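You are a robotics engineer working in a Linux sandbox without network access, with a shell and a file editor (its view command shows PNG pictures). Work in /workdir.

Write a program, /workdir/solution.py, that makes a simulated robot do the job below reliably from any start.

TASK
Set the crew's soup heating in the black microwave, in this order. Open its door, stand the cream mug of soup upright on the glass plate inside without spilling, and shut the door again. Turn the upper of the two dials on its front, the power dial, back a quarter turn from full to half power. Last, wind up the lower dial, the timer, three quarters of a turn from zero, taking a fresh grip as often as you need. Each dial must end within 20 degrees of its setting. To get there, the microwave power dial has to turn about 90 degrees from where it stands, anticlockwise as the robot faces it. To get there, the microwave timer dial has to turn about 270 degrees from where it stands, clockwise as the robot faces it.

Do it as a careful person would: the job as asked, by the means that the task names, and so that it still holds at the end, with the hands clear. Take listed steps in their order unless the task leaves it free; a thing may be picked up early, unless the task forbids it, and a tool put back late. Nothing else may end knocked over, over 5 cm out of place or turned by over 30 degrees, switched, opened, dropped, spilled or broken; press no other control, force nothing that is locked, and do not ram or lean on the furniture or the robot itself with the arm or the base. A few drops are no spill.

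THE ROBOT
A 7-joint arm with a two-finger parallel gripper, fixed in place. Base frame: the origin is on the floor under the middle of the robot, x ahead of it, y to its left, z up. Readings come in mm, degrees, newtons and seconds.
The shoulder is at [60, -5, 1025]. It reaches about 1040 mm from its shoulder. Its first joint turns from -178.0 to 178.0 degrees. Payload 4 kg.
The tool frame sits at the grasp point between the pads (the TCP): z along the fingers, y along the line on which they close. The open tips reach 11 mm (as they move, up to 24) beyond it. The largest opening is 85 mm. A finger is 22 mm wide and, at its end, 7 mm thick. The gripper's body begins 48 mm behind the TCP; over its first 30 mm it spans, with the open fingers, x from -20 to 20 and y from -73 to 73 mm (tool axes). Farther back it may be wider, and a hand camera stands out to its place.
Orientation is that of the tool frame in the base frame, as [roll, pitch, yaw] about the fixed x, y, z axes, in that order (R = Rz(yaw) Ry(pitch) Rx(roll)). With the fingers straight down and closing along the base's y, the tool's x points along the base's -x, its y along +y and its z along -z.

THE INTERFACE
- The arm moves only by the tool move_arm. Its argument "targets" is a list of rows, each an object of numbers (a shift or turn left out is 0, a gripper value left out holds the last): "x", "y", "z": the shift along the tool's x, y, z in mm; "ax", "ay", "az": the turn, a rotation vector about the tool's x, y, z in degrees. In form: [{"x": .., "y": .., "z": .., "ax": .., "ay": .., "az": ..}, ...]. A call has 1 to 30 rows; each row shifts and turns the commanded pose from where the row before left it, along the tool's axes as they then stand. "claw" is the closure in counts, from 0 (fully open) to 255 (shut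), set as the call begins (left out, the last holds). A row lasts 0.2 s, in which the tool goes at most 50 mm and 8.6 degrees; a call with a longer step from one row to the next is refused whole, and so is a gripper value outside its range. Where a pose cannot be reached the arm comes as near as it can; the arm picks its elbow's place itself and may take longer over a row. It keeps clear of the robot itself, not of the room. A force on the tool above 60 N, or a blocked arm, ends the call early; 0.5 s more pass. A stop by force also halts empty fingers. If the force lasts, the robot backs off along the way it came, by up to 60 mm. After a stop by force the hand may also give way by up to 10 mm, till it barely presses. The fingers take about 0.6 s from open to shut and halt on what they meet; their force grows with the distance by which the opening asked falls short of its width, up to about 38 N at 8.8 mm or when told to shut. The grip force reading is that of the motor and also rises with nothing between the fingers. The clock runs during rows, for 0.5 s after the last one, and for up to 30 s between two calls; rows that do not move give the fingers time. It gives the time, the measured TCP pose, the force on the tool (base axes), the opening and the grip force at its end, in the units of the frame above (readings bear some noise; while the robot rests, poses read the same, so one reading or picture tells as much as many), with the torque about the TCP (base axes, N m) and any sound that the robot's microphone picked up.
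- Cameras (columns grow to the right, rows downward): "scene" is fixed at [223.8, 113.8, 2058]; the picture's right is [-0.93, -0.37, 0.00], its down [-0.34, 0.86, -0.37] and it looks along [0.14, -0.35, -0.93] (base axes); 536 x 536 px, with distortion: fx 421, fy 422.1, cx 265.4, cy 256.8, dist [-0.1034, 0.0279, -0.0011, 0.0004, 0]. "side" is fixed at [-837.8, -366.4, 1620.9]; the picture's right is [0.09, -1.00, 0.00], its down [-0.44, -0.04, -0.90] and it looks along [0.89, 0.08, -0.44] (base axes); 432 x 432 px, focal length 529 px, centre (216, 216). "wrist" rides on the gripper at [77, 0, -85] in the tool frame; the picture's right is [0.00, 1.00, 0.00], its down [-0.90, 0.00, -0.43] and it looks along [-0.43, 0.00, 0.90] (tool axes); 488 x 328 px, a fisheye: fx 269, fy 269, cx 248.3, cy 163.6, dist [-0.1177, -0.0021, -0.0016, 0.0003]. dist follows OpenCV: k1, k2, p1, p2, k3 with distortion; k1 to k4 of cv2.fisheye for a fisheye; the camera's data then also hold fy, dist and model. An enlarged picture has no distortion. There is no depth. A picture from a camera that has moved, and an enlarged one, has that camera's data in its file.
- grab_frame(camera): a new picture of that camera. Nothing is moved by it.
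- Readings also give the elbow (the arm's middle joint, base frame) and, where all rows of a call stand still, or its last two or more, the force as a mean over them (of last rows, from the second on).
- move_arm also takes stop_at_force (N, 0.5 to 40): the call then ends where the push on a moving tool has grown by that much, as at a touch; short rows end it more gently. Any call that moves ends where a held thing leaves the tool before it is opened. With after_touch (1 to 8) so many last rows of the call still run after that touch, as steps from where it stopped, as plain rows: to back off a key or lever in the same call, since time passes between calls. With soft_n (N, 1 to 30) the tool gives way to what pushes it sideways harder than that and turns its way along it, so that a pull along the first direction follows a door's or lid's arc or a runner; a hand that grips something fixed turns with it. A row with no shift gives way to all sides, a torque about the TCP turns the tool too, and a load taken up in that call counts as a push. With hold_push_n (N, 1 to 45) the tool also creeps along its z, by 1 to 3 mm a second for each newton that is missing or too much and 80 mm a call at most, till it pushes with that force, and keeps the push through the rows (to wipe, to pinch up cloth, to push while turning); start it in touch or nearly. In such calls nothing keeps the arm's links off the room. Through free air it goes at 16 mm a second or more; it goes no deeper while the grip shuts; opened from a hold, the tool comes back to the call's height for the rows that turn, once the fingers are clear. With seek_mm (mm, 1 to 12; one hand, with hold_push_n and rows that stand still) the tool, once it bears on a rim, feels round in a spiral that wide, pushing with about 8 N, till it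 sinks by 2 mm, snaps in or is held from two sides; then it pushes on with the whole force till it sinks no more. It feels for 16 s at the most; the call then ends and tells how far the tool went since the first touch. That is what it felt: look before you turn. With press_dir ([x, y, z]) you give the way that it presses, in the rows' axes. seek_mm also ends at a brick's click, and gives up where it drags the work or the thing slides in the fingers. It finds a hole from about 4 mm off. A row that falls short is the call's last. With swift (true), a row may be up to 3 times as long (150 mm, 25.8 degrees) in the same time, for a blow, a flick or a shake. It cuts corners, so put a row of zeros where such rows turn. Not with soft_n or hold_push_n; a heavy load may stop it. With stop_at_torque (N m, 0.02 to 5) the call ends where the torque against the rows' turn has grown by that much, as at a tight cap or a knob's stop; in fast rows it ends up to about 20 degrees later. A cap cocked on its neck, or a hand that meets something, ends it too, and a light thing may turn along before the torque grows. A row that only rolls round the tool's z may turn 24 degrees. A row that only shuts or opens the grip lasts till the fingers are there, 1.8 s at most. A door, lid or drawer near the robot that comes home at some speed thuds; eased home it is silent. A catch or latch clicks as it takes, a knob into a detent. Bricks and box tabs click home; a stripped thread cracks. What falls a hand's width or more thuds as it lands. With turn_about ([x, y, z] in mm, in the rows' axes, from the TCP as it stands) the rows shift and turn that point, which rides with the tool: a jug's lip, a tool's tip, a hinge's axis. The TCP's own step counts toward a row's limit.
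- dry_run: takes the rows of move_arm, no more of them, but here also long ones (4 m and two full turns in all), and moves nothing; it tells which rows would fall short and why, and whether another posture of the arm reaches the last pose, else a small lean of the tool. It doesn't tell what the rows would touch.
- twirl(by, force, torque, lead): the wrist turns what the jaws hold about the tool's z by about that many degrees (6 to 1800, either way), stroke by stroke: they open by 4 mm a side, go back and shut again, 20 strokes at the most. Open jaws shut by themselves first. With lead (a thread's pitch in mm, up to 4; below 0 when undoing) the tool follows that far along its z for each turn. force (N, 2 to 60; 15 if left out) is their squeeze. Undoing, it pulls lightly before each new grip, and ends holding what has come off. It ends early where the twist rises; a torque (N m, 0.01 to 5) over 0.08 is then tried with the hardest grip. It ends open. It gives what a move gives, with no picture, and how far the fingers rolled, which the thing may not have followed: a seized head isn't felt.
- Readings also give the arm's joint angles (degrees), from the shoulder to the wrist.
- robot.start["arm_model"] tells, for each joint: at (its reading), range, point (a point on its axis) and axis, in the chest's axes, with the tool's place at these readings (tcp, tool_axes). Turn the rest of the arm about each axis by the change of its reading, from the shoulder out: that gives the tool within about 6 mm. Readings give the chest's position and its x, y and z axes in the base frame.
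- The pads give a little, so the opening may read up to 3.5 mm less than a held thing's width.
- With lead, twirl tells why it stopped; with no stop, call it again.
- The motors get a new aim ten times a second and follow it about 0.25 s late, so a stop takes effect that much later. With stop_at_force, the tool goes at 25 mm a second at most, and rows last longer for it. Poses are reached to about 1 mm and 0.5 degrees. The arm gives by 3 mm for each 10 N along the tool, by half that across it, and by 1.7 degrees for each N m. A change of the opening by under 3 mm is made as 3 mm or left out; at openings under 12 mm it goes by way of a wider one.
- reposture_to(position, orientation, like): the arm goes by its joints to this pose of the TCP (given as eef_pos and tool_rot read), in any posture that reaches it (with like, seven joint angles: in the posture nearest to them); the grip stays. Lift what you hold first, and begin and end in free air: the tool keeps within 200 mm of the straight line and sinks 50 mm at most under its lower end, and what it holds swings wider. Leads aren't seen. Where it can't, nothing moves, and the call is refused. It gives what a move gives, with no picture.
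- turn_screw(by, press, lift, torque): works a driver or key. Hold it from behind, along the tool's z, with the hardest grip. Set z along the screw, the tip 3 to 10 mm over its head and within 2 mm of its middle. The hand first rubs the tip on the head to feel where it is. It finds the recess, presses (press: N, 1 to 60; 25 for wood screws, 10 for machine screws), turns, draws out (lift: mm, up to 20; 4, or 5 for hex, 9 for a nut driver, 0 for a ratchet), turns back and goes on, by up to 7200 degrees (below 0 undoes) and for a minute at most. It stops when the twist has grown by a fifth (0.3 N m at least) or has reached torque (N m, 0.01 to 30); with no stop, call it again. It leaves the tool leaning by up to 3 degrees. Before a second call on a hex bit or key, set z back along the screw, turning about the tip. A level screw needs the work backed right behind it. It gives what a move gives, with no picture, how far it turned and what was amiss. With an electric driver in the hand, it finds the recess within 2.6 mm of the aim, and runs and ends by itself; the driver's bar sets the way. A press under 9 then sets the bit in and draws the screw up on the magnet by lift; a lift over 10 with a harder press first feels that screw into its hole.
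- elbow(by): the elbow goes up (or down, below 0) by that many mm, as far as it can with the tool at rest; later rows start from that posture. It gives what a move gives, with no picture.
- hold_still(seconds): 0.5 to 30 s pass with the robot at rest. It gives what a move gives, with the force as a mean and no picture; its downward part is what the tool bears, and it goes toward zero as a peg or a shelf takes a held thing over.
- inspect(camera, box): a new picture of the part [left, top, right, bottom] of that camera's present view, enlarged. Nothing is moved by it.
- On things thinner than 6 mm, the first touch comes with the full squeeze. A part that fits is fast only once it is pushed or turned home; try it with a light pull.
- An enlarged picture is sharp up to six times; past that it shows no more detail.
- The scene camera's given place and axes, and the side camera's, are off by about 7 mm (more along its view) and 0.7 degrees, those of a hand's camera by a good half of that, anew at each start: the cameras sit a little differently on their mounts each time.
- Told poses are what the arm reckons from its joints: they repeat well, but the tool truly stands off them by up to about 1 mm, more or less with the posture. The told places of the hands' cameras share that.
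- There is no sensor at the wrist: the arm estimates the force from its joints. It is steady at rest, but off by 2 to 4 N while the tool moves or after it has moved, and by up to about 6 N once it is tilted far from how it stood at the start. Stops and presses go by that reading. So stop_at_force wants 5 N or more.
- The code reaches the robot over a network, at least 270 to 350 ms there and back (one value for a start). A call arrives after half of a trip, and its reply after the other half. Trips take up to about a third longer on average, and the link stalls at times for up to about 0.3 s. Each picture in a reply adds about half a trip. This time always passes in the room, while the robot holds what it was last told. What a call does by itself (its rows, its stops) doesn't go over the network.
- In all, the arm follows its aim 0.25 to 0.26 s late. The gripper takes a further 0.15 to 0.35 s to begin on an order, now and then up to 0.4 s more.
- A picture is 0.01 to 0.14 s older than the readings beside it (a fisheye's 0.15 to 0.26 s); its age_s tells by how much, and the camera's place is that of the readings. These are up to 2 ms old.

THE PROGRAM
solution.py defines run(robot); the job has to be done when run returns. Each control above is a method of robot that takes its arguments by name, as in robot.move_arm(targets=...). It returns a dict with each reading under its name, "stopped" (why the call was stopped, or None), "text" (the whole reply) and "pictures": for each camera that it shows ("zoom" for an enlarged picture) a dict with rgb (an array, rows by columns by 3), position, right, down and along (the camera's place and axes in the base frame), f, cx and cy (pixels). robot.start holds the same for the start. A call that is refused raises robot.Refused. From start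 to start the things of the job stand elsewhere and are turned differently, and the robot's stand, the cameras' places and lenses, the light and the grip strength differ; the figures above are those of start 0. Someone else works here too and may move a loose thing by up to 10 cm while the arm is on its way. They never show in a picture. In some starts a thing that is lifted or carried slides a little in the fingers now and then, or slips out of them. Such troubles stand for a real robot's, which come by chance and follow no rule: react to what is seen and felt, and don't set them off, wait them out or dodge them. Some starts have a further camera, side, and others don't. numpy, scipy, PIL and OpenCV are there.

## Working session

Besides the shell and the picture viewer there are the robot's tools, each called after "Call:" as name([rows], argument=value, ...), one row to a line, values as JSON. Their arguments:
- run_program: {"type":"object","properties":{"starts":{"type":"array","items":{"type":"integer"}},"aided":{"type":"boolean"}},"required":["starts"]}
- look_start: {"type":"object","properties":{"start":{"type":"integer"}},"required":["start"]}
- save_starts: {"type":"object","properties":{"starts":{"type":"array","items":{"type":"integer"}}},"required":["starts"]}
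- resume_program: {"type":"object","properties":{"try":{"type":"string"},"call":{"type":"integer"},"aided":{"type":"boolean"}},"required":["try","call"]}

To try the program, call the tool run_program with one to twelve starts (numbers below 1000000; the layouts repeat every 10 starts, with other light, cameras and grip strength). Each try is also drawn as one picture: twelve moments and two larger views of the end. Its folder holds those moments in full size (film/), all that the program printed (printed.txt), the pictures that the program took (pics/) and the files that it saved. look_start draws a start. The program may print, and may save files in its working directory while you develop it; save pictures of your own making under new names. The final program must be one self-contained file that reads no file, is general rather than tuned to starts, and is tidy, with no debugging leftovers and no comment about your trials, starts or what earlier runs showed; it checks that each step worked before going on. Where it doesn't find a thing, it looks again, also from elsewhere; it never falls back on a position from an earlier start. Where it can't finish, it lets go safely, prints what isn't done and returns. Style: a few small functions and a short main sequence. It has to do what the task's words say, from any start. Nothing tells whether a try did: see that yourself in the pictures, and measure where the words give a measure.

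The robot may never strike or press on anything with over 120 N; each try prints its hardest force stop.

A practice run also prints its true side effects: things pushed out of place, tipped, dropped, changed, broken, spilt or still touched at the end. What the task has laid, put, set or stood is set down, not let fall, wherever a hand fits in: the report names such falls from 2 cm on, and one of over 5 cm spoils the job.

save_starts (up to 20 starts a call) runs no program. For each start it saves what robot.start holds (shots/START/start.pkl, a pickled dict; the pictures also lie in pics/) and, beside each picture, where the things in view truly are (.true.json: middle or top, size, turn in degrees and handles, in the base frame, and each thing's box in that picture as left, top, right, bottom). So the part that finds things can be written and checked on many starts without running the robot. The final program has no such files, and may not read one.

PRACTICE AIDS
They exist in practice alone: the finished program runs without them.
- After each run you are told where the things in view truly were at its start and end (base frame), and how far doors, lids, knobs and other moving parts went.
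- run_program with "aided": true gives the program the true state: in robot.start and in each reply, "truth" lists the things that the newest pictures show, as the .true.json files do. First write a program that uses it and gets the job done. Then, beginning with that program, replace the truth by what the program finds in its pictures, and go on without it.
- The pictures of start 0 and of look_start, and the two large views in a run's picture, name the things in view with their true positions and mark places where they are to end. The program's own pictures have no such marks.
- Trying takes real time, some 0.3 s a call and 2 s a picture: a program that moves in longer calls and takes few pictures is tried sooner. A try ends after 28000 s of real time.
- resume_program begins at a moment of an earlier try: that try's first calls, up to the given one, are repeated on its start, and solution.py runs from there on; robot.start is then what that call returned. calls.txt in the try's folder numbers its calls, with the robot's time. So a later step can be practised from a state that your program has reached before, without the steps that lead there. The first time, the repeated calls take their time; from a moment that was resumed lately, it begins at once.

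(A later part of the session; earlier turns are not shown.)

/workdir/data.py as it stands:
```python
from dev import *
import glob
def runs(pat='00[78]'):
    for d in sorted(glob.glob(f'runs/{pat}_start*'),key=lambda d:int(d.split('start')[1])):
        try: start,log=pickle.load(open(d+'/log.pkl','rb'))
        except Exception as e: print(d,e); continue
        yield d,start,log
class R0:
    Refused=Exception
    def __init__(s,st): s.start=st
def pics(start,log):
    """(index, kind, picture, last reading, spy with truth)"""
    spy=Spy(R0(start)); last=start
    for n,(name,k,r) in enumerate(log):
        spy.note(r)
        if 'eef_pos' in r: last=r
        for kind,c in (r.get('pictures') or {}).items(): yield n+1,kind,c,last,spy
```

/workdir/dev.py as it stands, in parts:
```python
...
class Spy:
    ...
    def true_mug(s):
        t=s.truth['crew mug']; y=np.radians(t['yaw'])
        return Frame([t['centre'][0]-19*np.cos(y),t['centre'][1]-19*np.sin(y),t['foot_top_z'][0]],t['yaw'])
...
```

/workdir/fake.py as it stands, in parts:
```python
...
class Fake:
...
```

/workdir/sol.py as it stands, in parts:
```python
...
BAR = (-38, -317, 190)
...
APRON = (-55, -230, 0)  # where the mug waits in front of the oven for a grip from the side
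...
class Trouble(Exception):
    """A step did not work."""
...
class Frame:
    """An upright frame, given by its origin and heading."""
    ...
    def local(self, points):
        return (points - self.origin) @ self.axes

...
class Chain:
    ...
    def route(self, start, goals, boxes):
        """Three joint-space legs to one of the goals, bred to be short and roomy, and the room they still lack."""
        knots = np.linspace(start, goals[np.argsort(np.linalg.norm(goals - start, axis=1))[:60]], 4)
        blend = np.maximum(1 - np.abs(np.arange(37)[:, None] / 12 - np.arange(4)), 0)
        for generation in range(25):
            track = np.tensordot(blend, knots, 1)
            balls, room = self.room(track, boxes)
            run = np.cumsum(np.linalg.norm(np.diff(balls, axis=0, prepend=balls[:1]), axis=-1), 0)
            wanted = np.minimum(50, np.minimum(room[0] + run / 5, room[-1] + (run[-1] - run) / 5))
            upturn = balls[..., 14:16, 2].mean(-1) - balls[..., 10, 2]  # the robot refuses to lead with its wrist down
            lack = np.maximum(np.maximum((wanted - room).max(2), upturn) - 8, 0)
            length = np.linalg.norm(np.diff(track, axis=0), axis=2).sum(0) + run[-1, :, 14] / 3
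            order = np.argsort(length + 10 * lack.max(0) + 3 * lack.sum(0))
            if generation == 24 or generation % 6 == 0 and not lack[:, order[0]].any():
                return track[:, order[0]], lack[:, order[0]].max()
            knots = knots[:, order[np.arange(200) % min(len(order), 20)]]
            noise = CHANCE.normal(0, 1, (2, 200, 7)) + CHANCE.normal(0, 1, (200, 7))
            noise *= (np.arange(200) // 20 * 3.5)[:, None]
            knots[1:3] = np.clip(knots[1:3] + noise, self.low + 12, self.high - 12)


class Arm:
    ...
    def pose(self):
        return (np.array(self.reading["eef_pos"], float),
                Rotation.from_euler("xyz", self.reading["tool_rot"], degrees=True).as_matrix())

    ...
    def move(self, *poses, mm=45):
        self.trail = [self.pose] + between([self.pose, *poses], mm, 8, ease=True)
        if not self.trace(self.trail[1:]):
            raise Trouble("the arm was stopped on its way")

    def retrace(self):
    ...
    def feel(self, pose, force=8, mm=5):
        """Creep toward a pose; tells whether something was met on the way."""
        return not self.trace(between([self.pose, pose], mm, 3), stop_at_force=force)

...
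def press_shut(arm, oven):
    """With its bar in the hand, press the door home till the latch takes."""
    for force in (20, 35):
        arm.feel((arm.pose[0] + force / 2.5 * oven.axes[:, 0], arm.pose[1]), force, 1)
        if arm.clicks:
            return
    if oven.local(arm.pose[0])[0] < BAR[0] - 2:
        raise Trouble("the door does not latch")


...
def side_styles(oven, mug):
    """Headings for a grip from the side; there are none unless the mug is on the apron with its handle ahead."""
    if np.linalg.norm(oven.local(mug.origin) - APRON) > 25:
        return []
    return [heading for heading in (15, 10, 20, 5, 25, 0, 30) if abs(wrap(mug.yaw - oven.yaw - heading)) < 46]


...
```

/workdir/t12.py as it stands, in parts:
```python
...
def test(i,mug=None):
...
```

View /workdir/runs/013_start55/film.png

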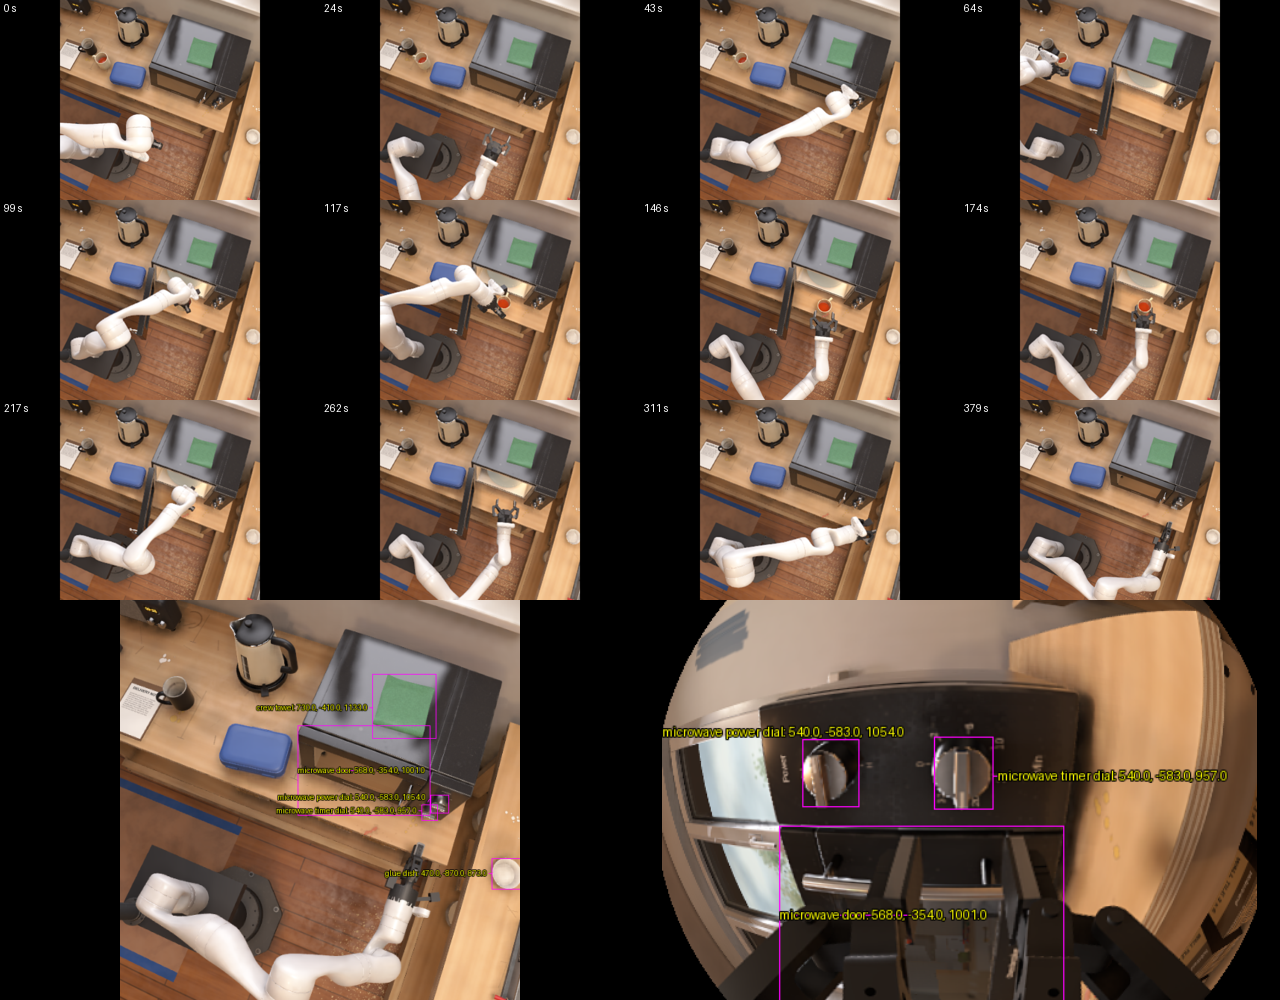

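```bash
cd /workdir && export OMP_NUM_THREADS=1 && python - <<'E'
from data import *
for d,start,log in runs('013'):
    if d[-2:]=='55': print({r['stopped'] for n,k,r in log if r.get('stopped')})
    if d[-2:]=='59': print([(i+1,r['contact_force']) for i,(n,k,r) in enumerate(log) if 'contact_force' in r and np.linalg.norm(r['contact_force'])>12])
E
sed -n '1,/find_oven/p' runs/013_start59/out.txt | grep "fit_words" | cut -c1-120; grep -B3 -A3 "click" runs/013_start59/out.txt | head -8 | sed 's/ q \[[^]]*\]//' | cut -c1-200
cat > t43.py <<'E'
from t12 import *
rng=np.random.default_rng(int(sys.argv[1]))
for i in range(10):
  for rep in range(2):
    m=Spy(Fake(i)).true_mug()
    def mug(oven):
        a=rng.uniform(0,6.3); p=oven.local(m.origin)+rng.uniform(50,100)*np.array([np.cos(a),np.sin(a),0]); p[0]=np.clip(p[0],-75,280)
        y=rng.uniform(-180,180); print(p[:2].round(),round(y),end=' ',file=sys.stderr); return Frame(oven.at(p),y)
    test(i,mug)
E
(python t43.py 1 > /tmp/a.txt 2>&1 & python t43.py 2 > /tmp/b.txt 2>&1; wait); cat /tmp/a.txt /tmp/b.txt | grep -c "\['The soup is heating.'\] \[90, 270\] False"; cat /tmp/a.txt /tmp/b.txt | grep -v "\['The soup is heating.'\] \[90, 270\] False" | cut -c1-300; cat /tmp/a.txt /tmp/b.txt | grep " L\|[0-9]L[0-9]" | cut -c1-160
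```

```text
{"stopped in row 24: the force on the tool changed by as much as was asked; the commanded pose now lies on the row's line, as far along as the tool got", "stopped in row 16: the force on the tool changed by as much as was asked; the commanded pose now lies on the row's line, as far along as the tool got", "stopped in row 22: the force on the tool changed by as much as was asked; the commanded pose now lies on the row's line, as far along as the tool got", 'stopped in row 6: the held thing left the tool; the commanded pose is now the measured one'}
[(112, [-5.1, 17.9, -1.2]), (113, [-9.8, 19.6, -1.8]), (114, [-20.1, 29.4, -0.2])]
   >> fit_words (array([ 464.3, -372.2,  864.4]), np.float64(-44.86337791292866), np.int64(3))
   >> fit_words (array([ 464.1, -372. ,  861.1]), np.float64(-44.89502192447527), np.int64(6))
   >> fit_words (array([ 473.2, -377.5,  859.5]), np.float64(-44.94653011024312), np.int64(9))
   >> fit_words (array([ 475. , -378.4,  859.3]), np.float64(-45.14266327562039), np.int64(10))
   >> fit_words (array([ 475.8, -378.9,  859.2]), np.float64(-45.18680564726803), np.int64(13))
111 move t241 {'targets': 1, 'claw': 255} [-318.1  -29.2  189.3] F [-1.2  0.1 -1.8] M [0.45, 0.15, -0.03] op 11.9 ['mean force: [-1.15, 0.31, -1.89]']
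112 move t247 {'targets': 28} [ -47.5 -316.2  189.1] F [-5.1 17.9 -1.2] M [-0.23, 0.34, -0.17] op 11.9 []
113 move t250 {'targets': 9, 'stop_at_force': 20} [ -40.9 -317.2  189.1] F [-9.8 19.6 -1.8] M [-0.38, 0.03, 0.13] op 11.9 []
114 move t253 {'targets': 15, 'stop_at_force': 35} [ -36.9 -317.7  189.1] F [-20.1  29.4  -0.2] M [-0.75, 0.1, 0.25] op 11.9 ['heard: click']
115 move t256 {'targets': 1, 'claw': 135} [ -36.9 -317.7  189.1] F [-1.8  1.3 -1.6] M [-0.15, -0.11, -0.02] op 39.5 ['mean force: [-1.9, 1.35, -2.0]']
116 move t258 {'targets': 4} [ -43.5 -310.1  251.4] F [-0.6 -1.9 -2.4] M [0.15, -0.23, -0.26] op 39.5 []
   >> swing_door -0.2291455149388355
--
40
[-64. 554.] 113 [  8. 533.] 82 [-45. 588.] -81 [-75. 473.] -126 [149. 460.] -28 [160. 352.] 66 [-75. 381.] -55 [-75. 337.] 99 [ 84. 502.] -10 [106. 363.] -142 [ 54. 432.] 65 [ 75. 276.] -34 [-32. 414.] 130 [-41. 458.] 41 [ 67. 322.] 69 [-10. 451.] -102 [ 72. 371.] 73 [-61. 365.] 121 [-75. 617.] 33 [
9 t 243 rep 27 cpu 20  0/52. 0/51. 0/53. 0/50. 0/35L0 0/52. 9/33. 0/32. 0/31. 0/39. 0/23. 0/25. ['The soup is heating.'] [90, 270] False q4 133 maxz 1413
```

```bash
cd /workdir && export OMP_NUM_THREADS=1 && python - <<'E'
s=open('sol.py').read()
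def rep(a,b):
    global s
    assert s.count(a)==1,(s.count(a),a)
    s=s.replace(a,b)
rep("- APRON) > 25:","- APRON) > 15:")
rep("  # the robot refuses to lead with its wrist down","  # the wrist is not to hang below the fingers")
rep('''            raise Trouble("the arm was stopped on its way")
''','''            reason = self.reading["stopped"] or "out of reach"
            raise Trouble(f"a move ended early ({reason.split(';')[0]})")
''')
rep('''    """With its bar in the hand, press the door home till the latch takes."""
    for force in (20, 35):
        arm.feel((arm.pose[0] + force / 2.5 * oven.axes[:, 0], arm.pose[1]), force, 1)
        if arm.clicks:
            return
    if oven.local(arm.pose[0])[0] < BAR[0] - 2:
''','''    """With its bar in the hand, press the door home a little at a time till the latch takes."""
    for _ in range(9):
        arm.move((arm.pose[0] + 4 * oven.axes[:, 0], arm.pose[1]))
        if arm.clicks:
            return
        if np.linalg.norm(arm.reading["contact_force"]) > 45:
            break
    if oven.local(arm.pose[0])[0] < BAR[0] - 2:
''')
open('sol.py','w').write(s)
E
awk 'length>120{print FILENAME":"FNR": "length}' sol.py; python -m pyflakes sol.py 2>&1 | head -3; python t12.py 5; grep -n "^import\|^from\|open(" sol.py; grep -n "#" sol.py | grep -v "# ---"; cp sol.py solution.py
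```

```text
python3.13: No module named pyflakes
5 t 242 rep 25 cpu 10  0/52. 0/62. 0/53. 0/51. 0/36. 0/51. 3/47. 0/31. 0/36. 1/36. 1/31. ['Stopped, as the door does not follow the hand. Not done: shut the door, set half power, wind up the timer.'] [180, 0] False q4 121 maxz 1261
6:from itertools import product
8:import cv2
9:import numpy as np
10:from scipy.ndimage import map_coordinates
11:from scipy.optimize import least_squares
12:from scipy.spatial.transform import Rotation, Slerp
20:WORDS = [((0, -401, 242.6), 23), ((0, -401, 41.8), 13), ((1, -169, 36.3), 47)]  # middle and width of each
22:APRON = (-55, -230, 0)  # where the mug waits in front of the oven for a grip from the side
225:            upturn = balls[..., 14:16, 2].mean(-1) - balls[..., 10, 2]  # the wrist is not to hang below the fingers
242:        self.mount = np.zeros(6)  # shift and turn by which the wrist camera sits off its told place
469:    targets = {0: (0, -295, 90), -90: (0, -345, 135), 90: (0, -265, 135)}  # by roll, so that no finger hides a word
```

Call:
run_program(starts=[60,61,62,63,64,65,66,67,68,69])

```text
start 60: the program ran to its end; ended at 274 s after 120 calls; force stops 0; side effects: none; picture: runs/014_start60/film.png
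truly, at the start (base frame, mm): microwave door middle [363.0, -511.0, 1001.0], turned to 0.0 degrees (shut 0.0, open 100.0); crew mug middle [794.0, 20.0, 907.0], turned 37.0 degrees; microwave power dial middle [182.0, -653.0, 1054.0], turned to 180.0 degrees (shut 0.0, open 180.0); microwave timer dial middle [182.0, -653.0, 957.0], turned to 0.0 degrees (shut 0.0, open 300.0)
truly, at the end (base frame, mm): microwave door middle [363.0, -511.0, 1001.0], turned to -0.0 degrees (shut 0.0, open 100.0); crew mug middle [469.0, -641.0, 959.0], turned -171.0 degrees; microwave power dial middle [182.0, -653.0, 1054.0], turned to 89.6 degrees (shut 0.0, open 180.0); microwave timer dial middle [182.0, -653.0, 957.0], turned to 269.4 degrees (shut 0.0, open 300.0); glue dish middle [-71.0, -806.0, 873.0], turned 45.0 degrees; microwave turntable middle [474.0, -634.0, 908.0], turned to 932.6 degrees (shut 0.0, open 90.0); crew towel middle [438.0, -665.0, 1133.0], its own corners [[452.0, -765.0, 1131.0], [456.0, -761.0, 1133.0], [453.0, -758.0, 1134.0], [448.0, -759.0, 1136.0]], 27% lying open; air compressor drain valve middle [-99.0, -940.0, 945.0], turned to 0.0 degrees (shut 0.0, open 80.0)
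truly, parts that move: microwave door turns from 0 (shut) to 100 (open) degrees: 0 at the start, 0 to 77.8 on the way, -0 at the end; microwave power dial turns from 0 (shut) to 180 (open) degrees: 180 at the start, 89.6 to 180 on the way, 89.6 at the end; microwave timer dial turns from 0 (shut) to 300 (open) degrees: 0 at the start, 0 to 269.7 on the way, 269.4 at the end; air clamp air valve turns from 0 (shut) to 50 (open) degrees: -0 at the start, -0 to -0 on the way, -0 at the end; microwave turntable turns from 0 (shut) to 90 (open) degrees: 0 at the start, 0 to 932.6 on the way, 932.6 at the end; lunch box lid turns from 0 (shut) to 105 (open) degrees: -0 at the start, -0 to -0 on the way, -0 at the end; kettle switch turns from 0 (shut) to 14 (open) degrees: 0 at the start, 0 to 0 on the way, 0 at the end; kettle lid turns from 0 (shut) to 82 (open) degrees: -0 at the start, -0 to -0 on the way, -0 at the end
The soup is heating.

start 61: the program ran to its end; ended at 270 s after 119 calls; force stops 0; side effects: none; picture: runs/014_start61/film.png
truly, at the start (base frame, mm): microwave door middle [363.0, -511.0, 1001.0], turned to 0.0 degrees (shut 0.0, open 100.0); crew mug middle [824.0, 61.0, 907.0], turned 43.0 degrees; microwave power dial middle [182.0, -653.0, 1054.0], turned to 180.0 degrees (shut 0.0, open 180.0); microwave timer dial middle [182.0, -653.0, 957.0], turned to 0.0 degrees (shut 0.0, open 300.0)
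truly, at the end (base frame, mm): microwave door middle [363.0, -511.0, 1001.0], turned to -0.0 degrees (shut 0.0, open 100.0); crew mug middle [467.0, -641.0, 959.0], turned -177.0 degrees; microwave power dial middle [182.0, -653.0, 1054.0], turned to 88.7 degrees (shut 0.0, open 180.0); microwave timer dial middle [182.0, -653.0, 957.0], turned to 269.1 degrees (shut 0.0, open 300.0); glue dish middle [-71.0, -806.0, 873.0], turned 45.0 degrees; crew towel middle [438.0, -665.0, 1133.0], its own corners [[452.0, -765.0, 1131.0], [456.0, -761.0, 1133.0], [453.0, -758.0, 1134.0], [448.0, -759.0, 1136.0]], 27% lying open; air compressor drain valve middle [-99.0, -940.0, 945.0], turned to 0.0 degrees (shut 0.0, open 80.0)
truly, parts that move: microwave door turns from 0 (shut) to 100 (open) degrees: 0 at the start, 0 to 78.1 on the way, -0 at the end; microwave power dial turns from 0 (shut) to 180 (open) degrees: 180 at the start, 88.7 to 180 on the way, 88.7 at the end; microwave timer dial turns from 0 (shut) to 300 (open) degrees: 0 at the start, 0 to 269.5 on the way, 269.1 at the end; air clamp air valve turns from 0 (shut) to 50 (open) degrees: -0 at the start, -0 to -0 on the way, -0 at the end; microwave turntable turns from 0 (shut) to 90 (open) degrees: 0 at the start, 0 to 918.4 on the way, 918.4 at the end; lunch box lid turns from 0 (shut) to 105 (open) degrees: -0 at the start, -0 to -0 on the way, -0 at the end; kettle switch turns from 0 (shut) to 14 (open) degrees: 0 at the start, 0 to 0 on the way, 0 at the end; kettle lid turns from 0 (shut) to 82 (open) degrees: -0 at the start, -0 to -0 on the way, -0 at the end
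The soup is heating.

start 62: the program ran to its end; ended at 292 s after 142 calls; force stops 0; side effects: none; picture: runs/014_start62/film.png
truly, at the start (base frame, mm): microwave door middle [568.0, -404.0, 1001.0], turned to 0.0 degrees (shut 0.0, open 100.0); crew mug middle [798.0, 190.0, 907.0], turned -9.0 degrees; microwave power dial middle [540.0, -633.0, 1054.0], turned to 180.0 degrees (shut 0.0, open 180.0); microwave timer dial middle [540.0, -633.0, 957.0], turned to 0.0 degrees (shut 0.0, open 300.0)
truly, at the end (base frame, mm): microwave door middle [568.0, -404.0, 1001.0], turned to -0.0 degrees (shut 0.0, open 100.0); crew mug middle [727.0, -413.0, 959.0], turned -146.0 degrees; microwave power dial middle [540.0, -633.0, 1054.0], turned to 89.4 degrees (shut 0.0, open 180.0); microwave timer dial middle [540.0, -633.0, 957.0], turned to 269.9 degrees (shut 0.0, open 300.0); glue dish middle [470.0, -920.0, 873.0], turned 90.0 degrees; microwave turntable middle [733.0, -412.0, 908.0], turned to 944.5 degrees (shut 0.0, open 90.0); crew towel middle [730.0, -460.0, 1133.0], its own corners [[810.0, -521.0, 1131.0], [811.0, -516.0, 1133.0], [807.0, -516.0, 1134.0], [803.0, -519.0, 1136.0]], 27% lying open; air compressor drain valve middle [545.0, -1035.0, 945.0], turned to 0.0 degrees (shut 0.0, open 80.0)
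truly, parts that move: microwave door turns from 0 (shut) to 100 (open) degrees: 0 at the start, 0 to 78.4 on the way, -0 at the end; microwave power dial turns from 0 (shut) to 180 (open) degrees: 180 at the start, 89.4 to 180 on the way, 89.4 at the end; microwave timer dial turns from 0 (shut) to 300 (open) degrees: 0 at the start, 0 to 270.3 on the way, 269.9 at the end; lunch box lid turns from 0 (shut) to 105 (open) degrees: -0 at the start, -0 to -0 on the way, -0 at the end; microwave turntable turns from 0 (shut) to 90 (open) degrees: 0 at the start, 0 to 944.5 on the way, 944.5 at the end; kettle lid turns from 0 (shut) to 82 (open) degrees: -0 at the start, -0 to -0 on the way, -0 at the end; kettle switch turns from 0 (shut) to 14 (open) degrees: 0 at the start, 0 to 0 on the way, 0 at the end; radio tuning knob turns from 0 (shut) to 270 (open) degrees: 0 at the start, 0 to 0 on the way, 0 at the end
Trying again: the mug slid in the fingers.
The soup is heating.

start 63: the program ran to its end; ended at 271 s after 123 calls; force stops 0; side effects: none; picture: runs/014_start63/film.png
truly, at the start (base frame, mm): microwave door middle [363.0, -511.0, 1001.0], turned to 0.0 degrees (shut 0.0, open 100.0); crew mug middle [696.0, -93.0, 907.0], turned 3.0 degrees; microwave power dial middle [182.0, -653.0, 1054.0], turned to 180.0 degrees (shut 0.0, open 180.0); microwave timer dial middle [182.0, -653.0, 957.0], turned to 0.0 degrees (shut 0.0, open 300.0)
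truly, at the end (base frame, mm): microwave door middle [363.0, -511.0, 1001.0], turned to -0.0 degrees (shut 0.0, open 100.0); crew mug middle [469.0, -631.0, 959.0], turned 162.0 degrees; microwave power dial middle [182.0, -653.0, 1054.0], turned to 89.4 degrees (shut 0.0, open 180.0); microwave timer dial middle [182.0, -653.0, 957.0], turned to 269.3 degrees (shut 0.0, open 300.0); glue dish middle [-71.0, -806.0, 873.0], turned 45.0 degrees; microwave turntable middle [474.0, -634.0, 908.0], turned to 933.6 degrees (shut 0.0, open 90.0); crew towel middle [438.0, -665.0, 1133.0], its own corners [[452.0, -765.0, 1131.0], [456.0, -761.0, 1133.0], [453.0, -758.0, 1134.0], [448.0, -759.0, 1136.0]], 27% lying open; air compressor drain valve middle [-99.0, -940.0, 945.0], turned to 0.0 degrees (shut 0.0, open 80.0)
truly, parts that move: microwave door turns from 0 (shut) to 100 (open) degrees: 0 at the start, 0 to 78.5 on the way, -0 at the end; microwave power dial turns from 0 (shut) to 180 (open) degrees: 180 at the start, 89.4 to 180 on the way, 89.4 at the end; microwave timer dial turns from 0 (shut) to 300 (open) degrees: 0 at the start, 0 to 269.7 on the way, 269.3 at the end; air clamp air valve turns from 0 (shut) to 50 (open) degrees: -0 at the start, -0 to -0 on the way, -0 at the end; microwave turntable turns from 0 (shut) to 90 (open) degrees: 0 at the start, 0 to 933.6 on the way, 933.6 at the end; lunch box lid turns from 0 (shut) to 105 (open) degrees: -0 at the start, -0 to -0 on the way, -0 at the end; kettle switch turns from 0 (shut) to 14 (open) degrees: 0 at the start, 0 to 0 on the way, 0 at the end; kettle lid turns from 0 (shut) to 82 (open) degrees: -0 at the start, -0 to -0 on the way, -0 at the end
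The soup is heating.

start 64: the program ran to its end; ended at 324 s after 146 calls; force stops 0; side effects: none; picture: runs/014_start64/film.png
truly, at the start (base frame, mm): microwave door middle [364.0, -510.0, 1001.0], turned to 0.0 degrees (shut 0.0, open 100.0); crew mug middle [841.0, -163.0, 907.0], turned 146.0 degrees; microwave power dial middle [182.0, -653.0, 1054.0], turned to 180.0 degrees (shut 0.0, open 180.0); microwave timer dial middle [182.0, -653.0, 957.0], turned to 0.0 degrees (shut 0.0, open 300.0); crew towel middle [438.0, -665.0, 1133.0], its own corners [[452.0, -765.0, 1131.0], [456.0, -761.0, 1133.0], [453.0, -758.0, 1134.0], [448.0, -759.0, 1136.0]], 27% lying open; lunch box lid middle [582.0, -270.0, 927.0], turned to -0.0 degrees (shut 0.0, open 105.0)
truly, at the end (base frame, mm): microwave door middle [364.0, -510.0, 1001.0], turned to -0.0 degrees (shut 0.0, open 100.0); crew mug middle [470.0, -645.0, 959.0], turned -153.0 degrees; microwave power dial middle [182.0, -653.0, 1054.0], turned to 89.5 degrees (shut 0.0, open 180.0); microwave timer dial middle [182.0, -653.0, 957.0], turned to 269.6 degrees (shut 0.0, open 300.0); glue dish middle [-71.0, -806.0, 873.0], turned 45.0 degrees; crew towel middle [438.0, -665.0, 1133.0], its own corners [[452.0, -765.0, 1131.0], [456.0, -761.0, 1133.0], [453.0, -758.0, 1134.0], [448.0, -759.0, 1136.0]], 27% lying open; air compressor drain valve middle [-99.0, -940.0, 945.0], turned to 0.0 degrees (shut 0.0, open 80.0)
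truly, parts that move: microwave door turns from 0 (shut) to 100 (open) degrees: 0 at the start, 0 to 78.6 on the way, -0 at the end; microwave power dial turns from 0 (shut) to 180 (open) degrees: 180 at the start, 89.5 to 180 on the way, 89.5 at the end; microwave timer dial turns from 0 (shut) to 300 (open) degrees: 0 at the start, 0 to 270 on the way, 269.6 at the end; lunch box lid turns from 0 (shut) to 105 (open) degrees: -0 at the start, -0 to -0 on the way, -0 at the end; microwave turntable turns from 0 (shut) to 90 (open) degrees: 0 at the start, 0 to 917.4 on the way, 917.4 at the end; air clamp air valve turns from 0 (shut) to 50 (open) degrees: -0 at the start, -0 to -0 on the way, -0 at the end; kettle switch turns from 0 (shut) to 14 (open) degrees: 0 at the start, 0 to 0 on the way, 0 at the end; kettle lid turns from 0 (shut) to 82 (open) degrees: -0 at the start, -0 to -0 on the way, -0 at the end
The soup is heating.

start 65: the program ran to its end; ended at 258 s after 120 calls; force stops 0; side effects: none; picture: runs/014_start65/film.png
truly, at the start (base frame, mm): microwave door middle [568.0, -354.0, 1001.0], turned to 0.0 degrees (shut 0.0, open 100.0); crew mug middle [580.0, 179.0, 907.0], turned 90.0 degrees; microwave power dial middle [541.0, -583.0, 1054.0], turned to 180.0 degrees (shut 0.0, open 180.0); microwave timer dial middle [541.0, -583.0, 957.0], turned to 0.0 degrees (shut 0.0, open 300.0)
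truly, at the end (base frame, mm): microwave door middle [568.0, -354.0, 1001.0], turned to -0.0 degrees (shut 0.0, open 100.0); crew mug middle [736.0, -369.0, 959.0], turned -107.0 degrees; microwave power dial middle [541.0, -583.0, 1054.0], turned to 89.4 degrees (shut 0.0, open 180.0); microwave timer dial middle [541.0, -583.0, 957.0], turned to 269.3 degrees (shut 0.0, open 300.0); glue dish middle [470.0, -870.0, 873.0], turned 90.0 degrees; microwave turntable middle [734.0, -362.0, 908.0], turned to 959.3 degrees (shut 0.0, open 90.0); crew towel middle [730.0, -410.0, 1133.0], its own corners [[810.0, -471.0, 1131.0], [811.0, -465.0, 1133.0], [807.0, -465.0, 1134.0], [804.0, -469.0, 1136.0]], 27% lying open; air compressor drain valve middle [545.0, -985.0, 945.0], turned to 0.0 degrees (shut 0.0, open 80.0)
truly, parts that move: microwave door turns from 0 (shut) to 100 (open) degrees: 0 at the start, 0 to 77.7 on the way, -0 at the end; microwave power dial turns from 0 (shut) to 180 (open) degrees: 180 at the start, 89.4 to 180 on the way, 89.4 at the end; microwave timer dial turns from 0 (shut) to 300 (open) degrees: 0 at the start, 0 to 269.7 on the way, 269.3 at the end; microwave turntable turns from 0 (shut) to 90 (open) degrees: 0 at the start, 0 to 959.3 on the way, 959.3 at the end; lunch box lid turns from 0 (shut) to 105 (open) degrees: -0 at the start, -0 to -0 on the way, -0 at the end; kettle switch turns from 0 (shut) to 14 (open) degrees: 0 at the start, 0 to 0 on the way, 0 at the end; kettle lid turns from 0 (shut) to 82 (open) degrees: -0 at the start, -0 to -0 on the way, -0 at the end; radio tuning knob turns from 0 (shut) to 270 (open) degrees: 0 at the start, 0 to 0 on the way, 0 at the end
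The soup is heating.

start 66: the program ran to its end; ended at 255 s after 120 calls; force stops 0; side effects: none; picture: runs/014_start66/film.png
truly, at the start (base frame, mm): microwave door middle [568.0, -404.0, 1001.0], turned to 0.0 degrees (shut 0.0, open 100.0); crew mug middle [582.0, 192.0, 907.0], turned 176.0 degrees; microwave power dial middle [541.0, -633.0, 1054.0], turned to 180.0 degrees (shut 0.0, open 180.0); microwave timer dial middle [541.0, -633.0, 957.0], turned to 0.0 degrees (shut 0.0, open 300.0); lunch box lid middle [553.0, -79.0, 927.0], turned to -0.0 degrees (shut 0.0, open 105.0); lunch box middle [550.0, -80.0, 881.0], turned 98.0 degrees
truly, at the end (base frame, mm): microwave door middle [568.0, -404.0, 1001.0], turned to -0.0 degrees (shut 0.0, open 100.0); crew mug middle [749.0, -420.0, 959.0], turned -68.0 degrees; microwave power dial middle [541.0, -633.0, 1054.0], turned to 89.3 degrees (shut 0.0, open 180.0); microwave timer dial middle [541.0, -633.0, 957.0], turned to 270.2 degrees (shut 0.0, open 300.0); glue dish middle [470.0, -920.0, 873.0], turned 90.0 degrees; microwave turntable middle [734.0, -412.0, 908.0], turned to 950.1 degrees (shut 0.0, open 90.0); crew towel middle [730.0, -460.0, 1133.0], its own corners [[810.0, -521.0, 1131.0], [811.0, -515.0, 1133.0], [807.0, -515.0, 1134.0], [804.0, -519.0, 1136.0]], 27% lying open; air compressor drain valve middle [545.0, -1035.0, 945.0], turned to 0.0 degrees (shut 0.0, open 80.0)
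truly, parts that move: microwave door turns from 0 (shut) to 100 (open) degrees: 0 at the start, 0 to 77.9 on the way, -0 at the end; microwave power dial turns from 0 (shut) to 180 (open) degrees: 180 at the start, 89.3 to 180 on the way, 89.3 at the end; microwave timer dial turns from 0 (shut) to 300 (open) degrees: 0 at the start, 0 to 270.6 on the way, 270.2 at the end; lunch box lid turns from 0 (shut) to 105 (open) degrees: -0 at the start, -0 to -0 on the way, -0 at the end; microwave turntable turns from 0 (shut) to 90 (open) degrees: 0 at the start, 0 to 950.1 on the way, 950.1 at the end; kettle lid turns from 0 (shut) to 82 (open) degrees: -0 at the start, -0 to -0 on the way, -0 at the end; kettle switch turns from 0 (shut) to 14 (open) degrees: 0 at the start, 0 to 0 on the way, 0 at the end; radio tuning knob turns from 0 (shut) to 270 (open) degrees: 0 at the start, 0 to 0 on the way, 0 at the end
The soup is heating.

start 67: the program ran to its end; ended at 254 s after 121 calls; force stops 0; side effects: none; picture: runs/014_start67/film.png
truly, at the start (base frame, mm): microwave door middle [363.0, -511.0, 1001.0], turned to 0.0 degrees (shut 0.0, open 100.0); crew mug middle [784.0, -140.0, 907.0], turned -43.0 degrees; microwave plate top [474.0, -634.0, 912.0], turned -135.0 degrees; microwave power dial middle [182.0, -653.0, 1054.0], turned to 180.0 degrees (shut 0.0, open 180.0); microwave timer dial middle [182.0, -653.0, 957.0], turned to 0.0 degrees (shut 0.0, open 300.0); lunch box lid middle [582.0, -270.0, 927.0], turned to -0.0 degrees (shut 0.0, open 105.0); lunch box middle [580.0, -269.0, 881.0], turned 53.0 degrees
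truly, at the end (base frame, mm): microwave door middle [363.0, -511.0, 1001.0], turned to -0.0 degrees (shut 0.0, open 100.0); crew mug middle [470.0, -637.0, 959.0], turned -160.0 degrees; microwave power dial middle [182.0, -653.0, 1054.0], turned to 88.2 degrees (shut 0.0, open 180.0); microwave timer dial middle [182.0, -653.0, 957.0], turned to 269.2 degrees (shut 0.0, open 300.0); glue dish middle [-71.0, -806.0, 873.0], turned 45.0 degrees; microwave turntable middle [474.0, -634.0, 908.0], turned to 960.6 degrees (shut 0.0, open 90.0); crew towel middle [438.0, -665.0, 1133.0], its own corners [[452.0, -765.0, 1131.0], [456.0, -761.0, 1133.0], [453.0, -758.0, 1134.0], [448.0, -759.0, 1136.0]], 27% lying open; air compressor drain valve middle [-99.0, -940.0, 945.0], turned to 0.0 degrees (shut 0.0, open 80.0)
truly, parts that move: microwave door turns from 0 (shut) to 100 (open) degrees: 0 at the start, 0 to 78.3 on the way, -0 at the end; microwave power dial turns from 0 (shut) to 180 (open) degrees: 180 at the start, 88.2 to 180 on the way, 88.2 at the end; microwave timer dial turns from 0 (shut) to 300 (open) degrees: 0 at the start, 0 to 269.6 on the way, 269.2 at the end; lunch box lid turns from 0 (shut) to 105 (open) degrees: -0 at the start, -0 to -0 on the way, -0 at the end; air clamp air valve turns from 0 (shut) to 50 (open) degrees: -0 at the start, -0 to -0 on the way, -0 at the end; microwave turntable turns from 0 (shut) to 90 (open) degrees: 0 at the start, 0 to 960.6 on the way, 960.6 at the end; kettle switch turns from 0 (shut) to 14 (open) degrees: 0 at the start, 0 to 0 on the way, 0 at the end; kettle lid turns from 0 (shut) to 82 (open) degrees: -0 at the start, -0 to -0 on the way, -0 at the end
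The soup is heating.

start 68: the program ran to its end; ended at 256 s after 121 calls; force stops 0; side effects: none; picture: runs/014_start68/film.png
truly, at the start (base frame, mm): microwave door middle [618.0, -354.0, 1001.0], turned to 0.0 degrees (shut 0.0, open 100.0); crew mug middle [634.0, 177.0, 907.0], turned 91.0 degrees; microwave power dial middle [591.0, -583.0, 1054.0], turned to 180.0 degrees (shut 0.0, open 180.0); microwave timer dial middle [591.0, -583.0, 957.0], turned to 0.0 degrees (shut 0.0, open 300.0)
truly, at the end (base frame, mm): microwave door middle [618.0, -354.0, 1001.0], turned to 0.0 degrees (shut 0.0, open 100.0); crew mug middle [784.0, -369.0, 959.0], turned -120.0 degrees; microwave power dial middle [591.0, -583.0, 1054.0], turned to 89.5 degrees (shut 0.0, open 180.0); microwave timer dial middle [591.0, -583.0, 957.0], turned to 270.6 degrees (shut 0.0, open 300.0); glue dish middle [520.0, -870.0, 873.0], turned 90.0 degrees; microwave turntable middle [784.0, -362.0, 908.0], turned to 945.1 degrees (shut 0.0, open 90.0); crew towel middle [780.0, -410.0, 1133.0], its own corners [[860.0, -471.0, 1131.0], [861.0, -465.0, 1133.0], [857.0, -465.0, 1134.0], [854.0, -469.0, 1136.0]], 27% lying open; air compressor drain valve middle [595.0, -985.0, 945.0], turned to 0.0 degrees (shut 0.0, open 80.0)
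truly, parts that move: microwave door turns from 0 (shut) to 100 (open) degrees: 0 at the start, 0 to 78.2 on the way, 0 at the end; microwave power dial turns from 0 (shut) to 180 (open) degrees: 180 at the start, 89.5 to 180 on the way, 89.5 at the end; microwave timer dial turns from 0 (shut) to 300 (open) degrees: 0 at the start, 0 to 271 on the way, 270.6 at the end; microwave turntable turns from 0 (shut) to 90 (open) degrees: 0 at the start, 0 to 945.1 on the way, 945.1 at the end; lunch box lid turns from 0 (shut) to 105 (open) degrees: -0 at the start, -0 to -0 on the way, -0 at the end; kettle switch turns from 0 (shut) to 14 (open) degrees: 0 at the start, 0 to 0 on the way, 0 at the end; kettle lid turns from 0 (shut) to 82 (open) degrees: -0 at the start, -0 to -0 on the way, -0 at the end; radio tuning knob turns from 0 (shut) to 270 (open) degrees: 0 at the start, 0 to 0 on the way, 0 at the end
The soup is heating.

start 69: the program ran to its end; ended at 306 s after 141 calls; force stops 0; side effects: none; picture: runs/014_start69/film.png
truly, at the start (base frame, mm): microwave door middle [363.0, -511.0, 1001.0], turned to 0.0 degrees (shut 0.0, open 100.0); crew mug middle [807.0, 43.0, 907.0], turned -145.0 degrees; microwave power dial middle [182.0, -653.0, 1054.0], turned to 180.0 degrees (shut 0.0, open 180.0); microwave timer dial middle [182.0, -653.0, 957.0], turned to 0.0 degrees (shut 0.0, open 300.0); lunch box lid middle [582.0, -270.0, 927.0], turned to -0.0 degrees (shut 0.0, open 105.0); crew towel middle [438.0, -665.0, 1133.0], its own corners [[452.0, -765.0, 1131.0], [456.0, -761.0, 1133.0], [453.0, -758.0, 1134.0], [448.0, -759.0, 1136.0]], 27% lying open; lunch box middle [580.0, -269.0, 881.0], turned 53.0 degrees
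truly, at the end (base frame, mm): microwave door middle [363.0, -511.0, 1001.0], turned to -0.0 degrees (shut 0.0, open 100.0); crew mug middle [483.0, -645.0, 959.0], turned -93.0 degrees; microwave power dial middle [182.0, -653.0, 1054.0], turned to 89.3 degrees (shut 0.0, open 180.0); microwave timer dial middle [182.0, -653.0, 957.0], turned to 269.5 degrees (shut 0.0, open 300.0); glue dish middle [-71.0, -806.0, 873.0], turned 45.0 degrees; crew towel middle [438.0, -665.0, 1133.0], its own corners [[452.0, -765.0, 1131.0], [456.0, -761.0, 1133.0], [453.0, -758.0, 1134.0], [448.0, -759.0, 1136.0]], 27% lying open; air compressor drain valve middle [-99.0, -940.0, 945.0], turned to 0.0 degrees (shut 0.0, open 80.0)
truly, parts that move: microwave door turns from 0 (shut) to 100 (open) degrees: 0 at the start, 0 to 78 on the way, -0 at the end; microwave power dial turns from 0 (shut) to 180 (open) degrees: 180 at the start, 89.3 to 180 on the way, 89.3 at the end; microwave timer dial turns from 0 (shut) to 300 (open) degrees: 0 at the start, 0 to 269.9 on the way, 269.5 at the end; lunch box lid turns from 0 (shut) to 105 (open) degrees: -0 at the start, -0 to -0 on the way, -0 at the end; microwave turntable turns from 0 (shut) to 90 (open) degrees: 0 at the start, 0 to 180.8 on the way, 180.8 at the end; air clamp air valve turns from 0 (shut) to 50 (open) degrees: -0 at the start, -0 to -0 on the way, -0 at the end; kettle switch turns from 0 (shut) to 14 (open) degrees: 0 at the start, 0 to 0 on the way, 0 at the end; radio tuning knob turns from 0 (shut) to 270 (open) degrees: 0 at the start, 0 to 0 on the way, 0 at the end
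The soup is heating.
```

```bash
cd /workdir && cmp solution.py sol.py && echo same && python3 -m py_compile solution.py && wc -l solution.py && ls -la solution.py && grep -nE "open\(|truth|pickle|imwrite|np\.save|np\.load" solution.py; ls -dt */ | head; ls -dt */*014* 2>/dev/null | head -12
```

```text
same
842 solution.py
-rw-r--r-- 1 agent agent 40692 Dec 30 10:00 solution.py
__pycache__/
runs/
v/
shots/
pics/
start0/
runs/014_start69
runs/014_start64
runs/014_start62
runs/014_start65
runs/014_start61
runs/014_start60
runs/014_start67
runs/014_start63
runs/014_start68
runs/014_start66
```

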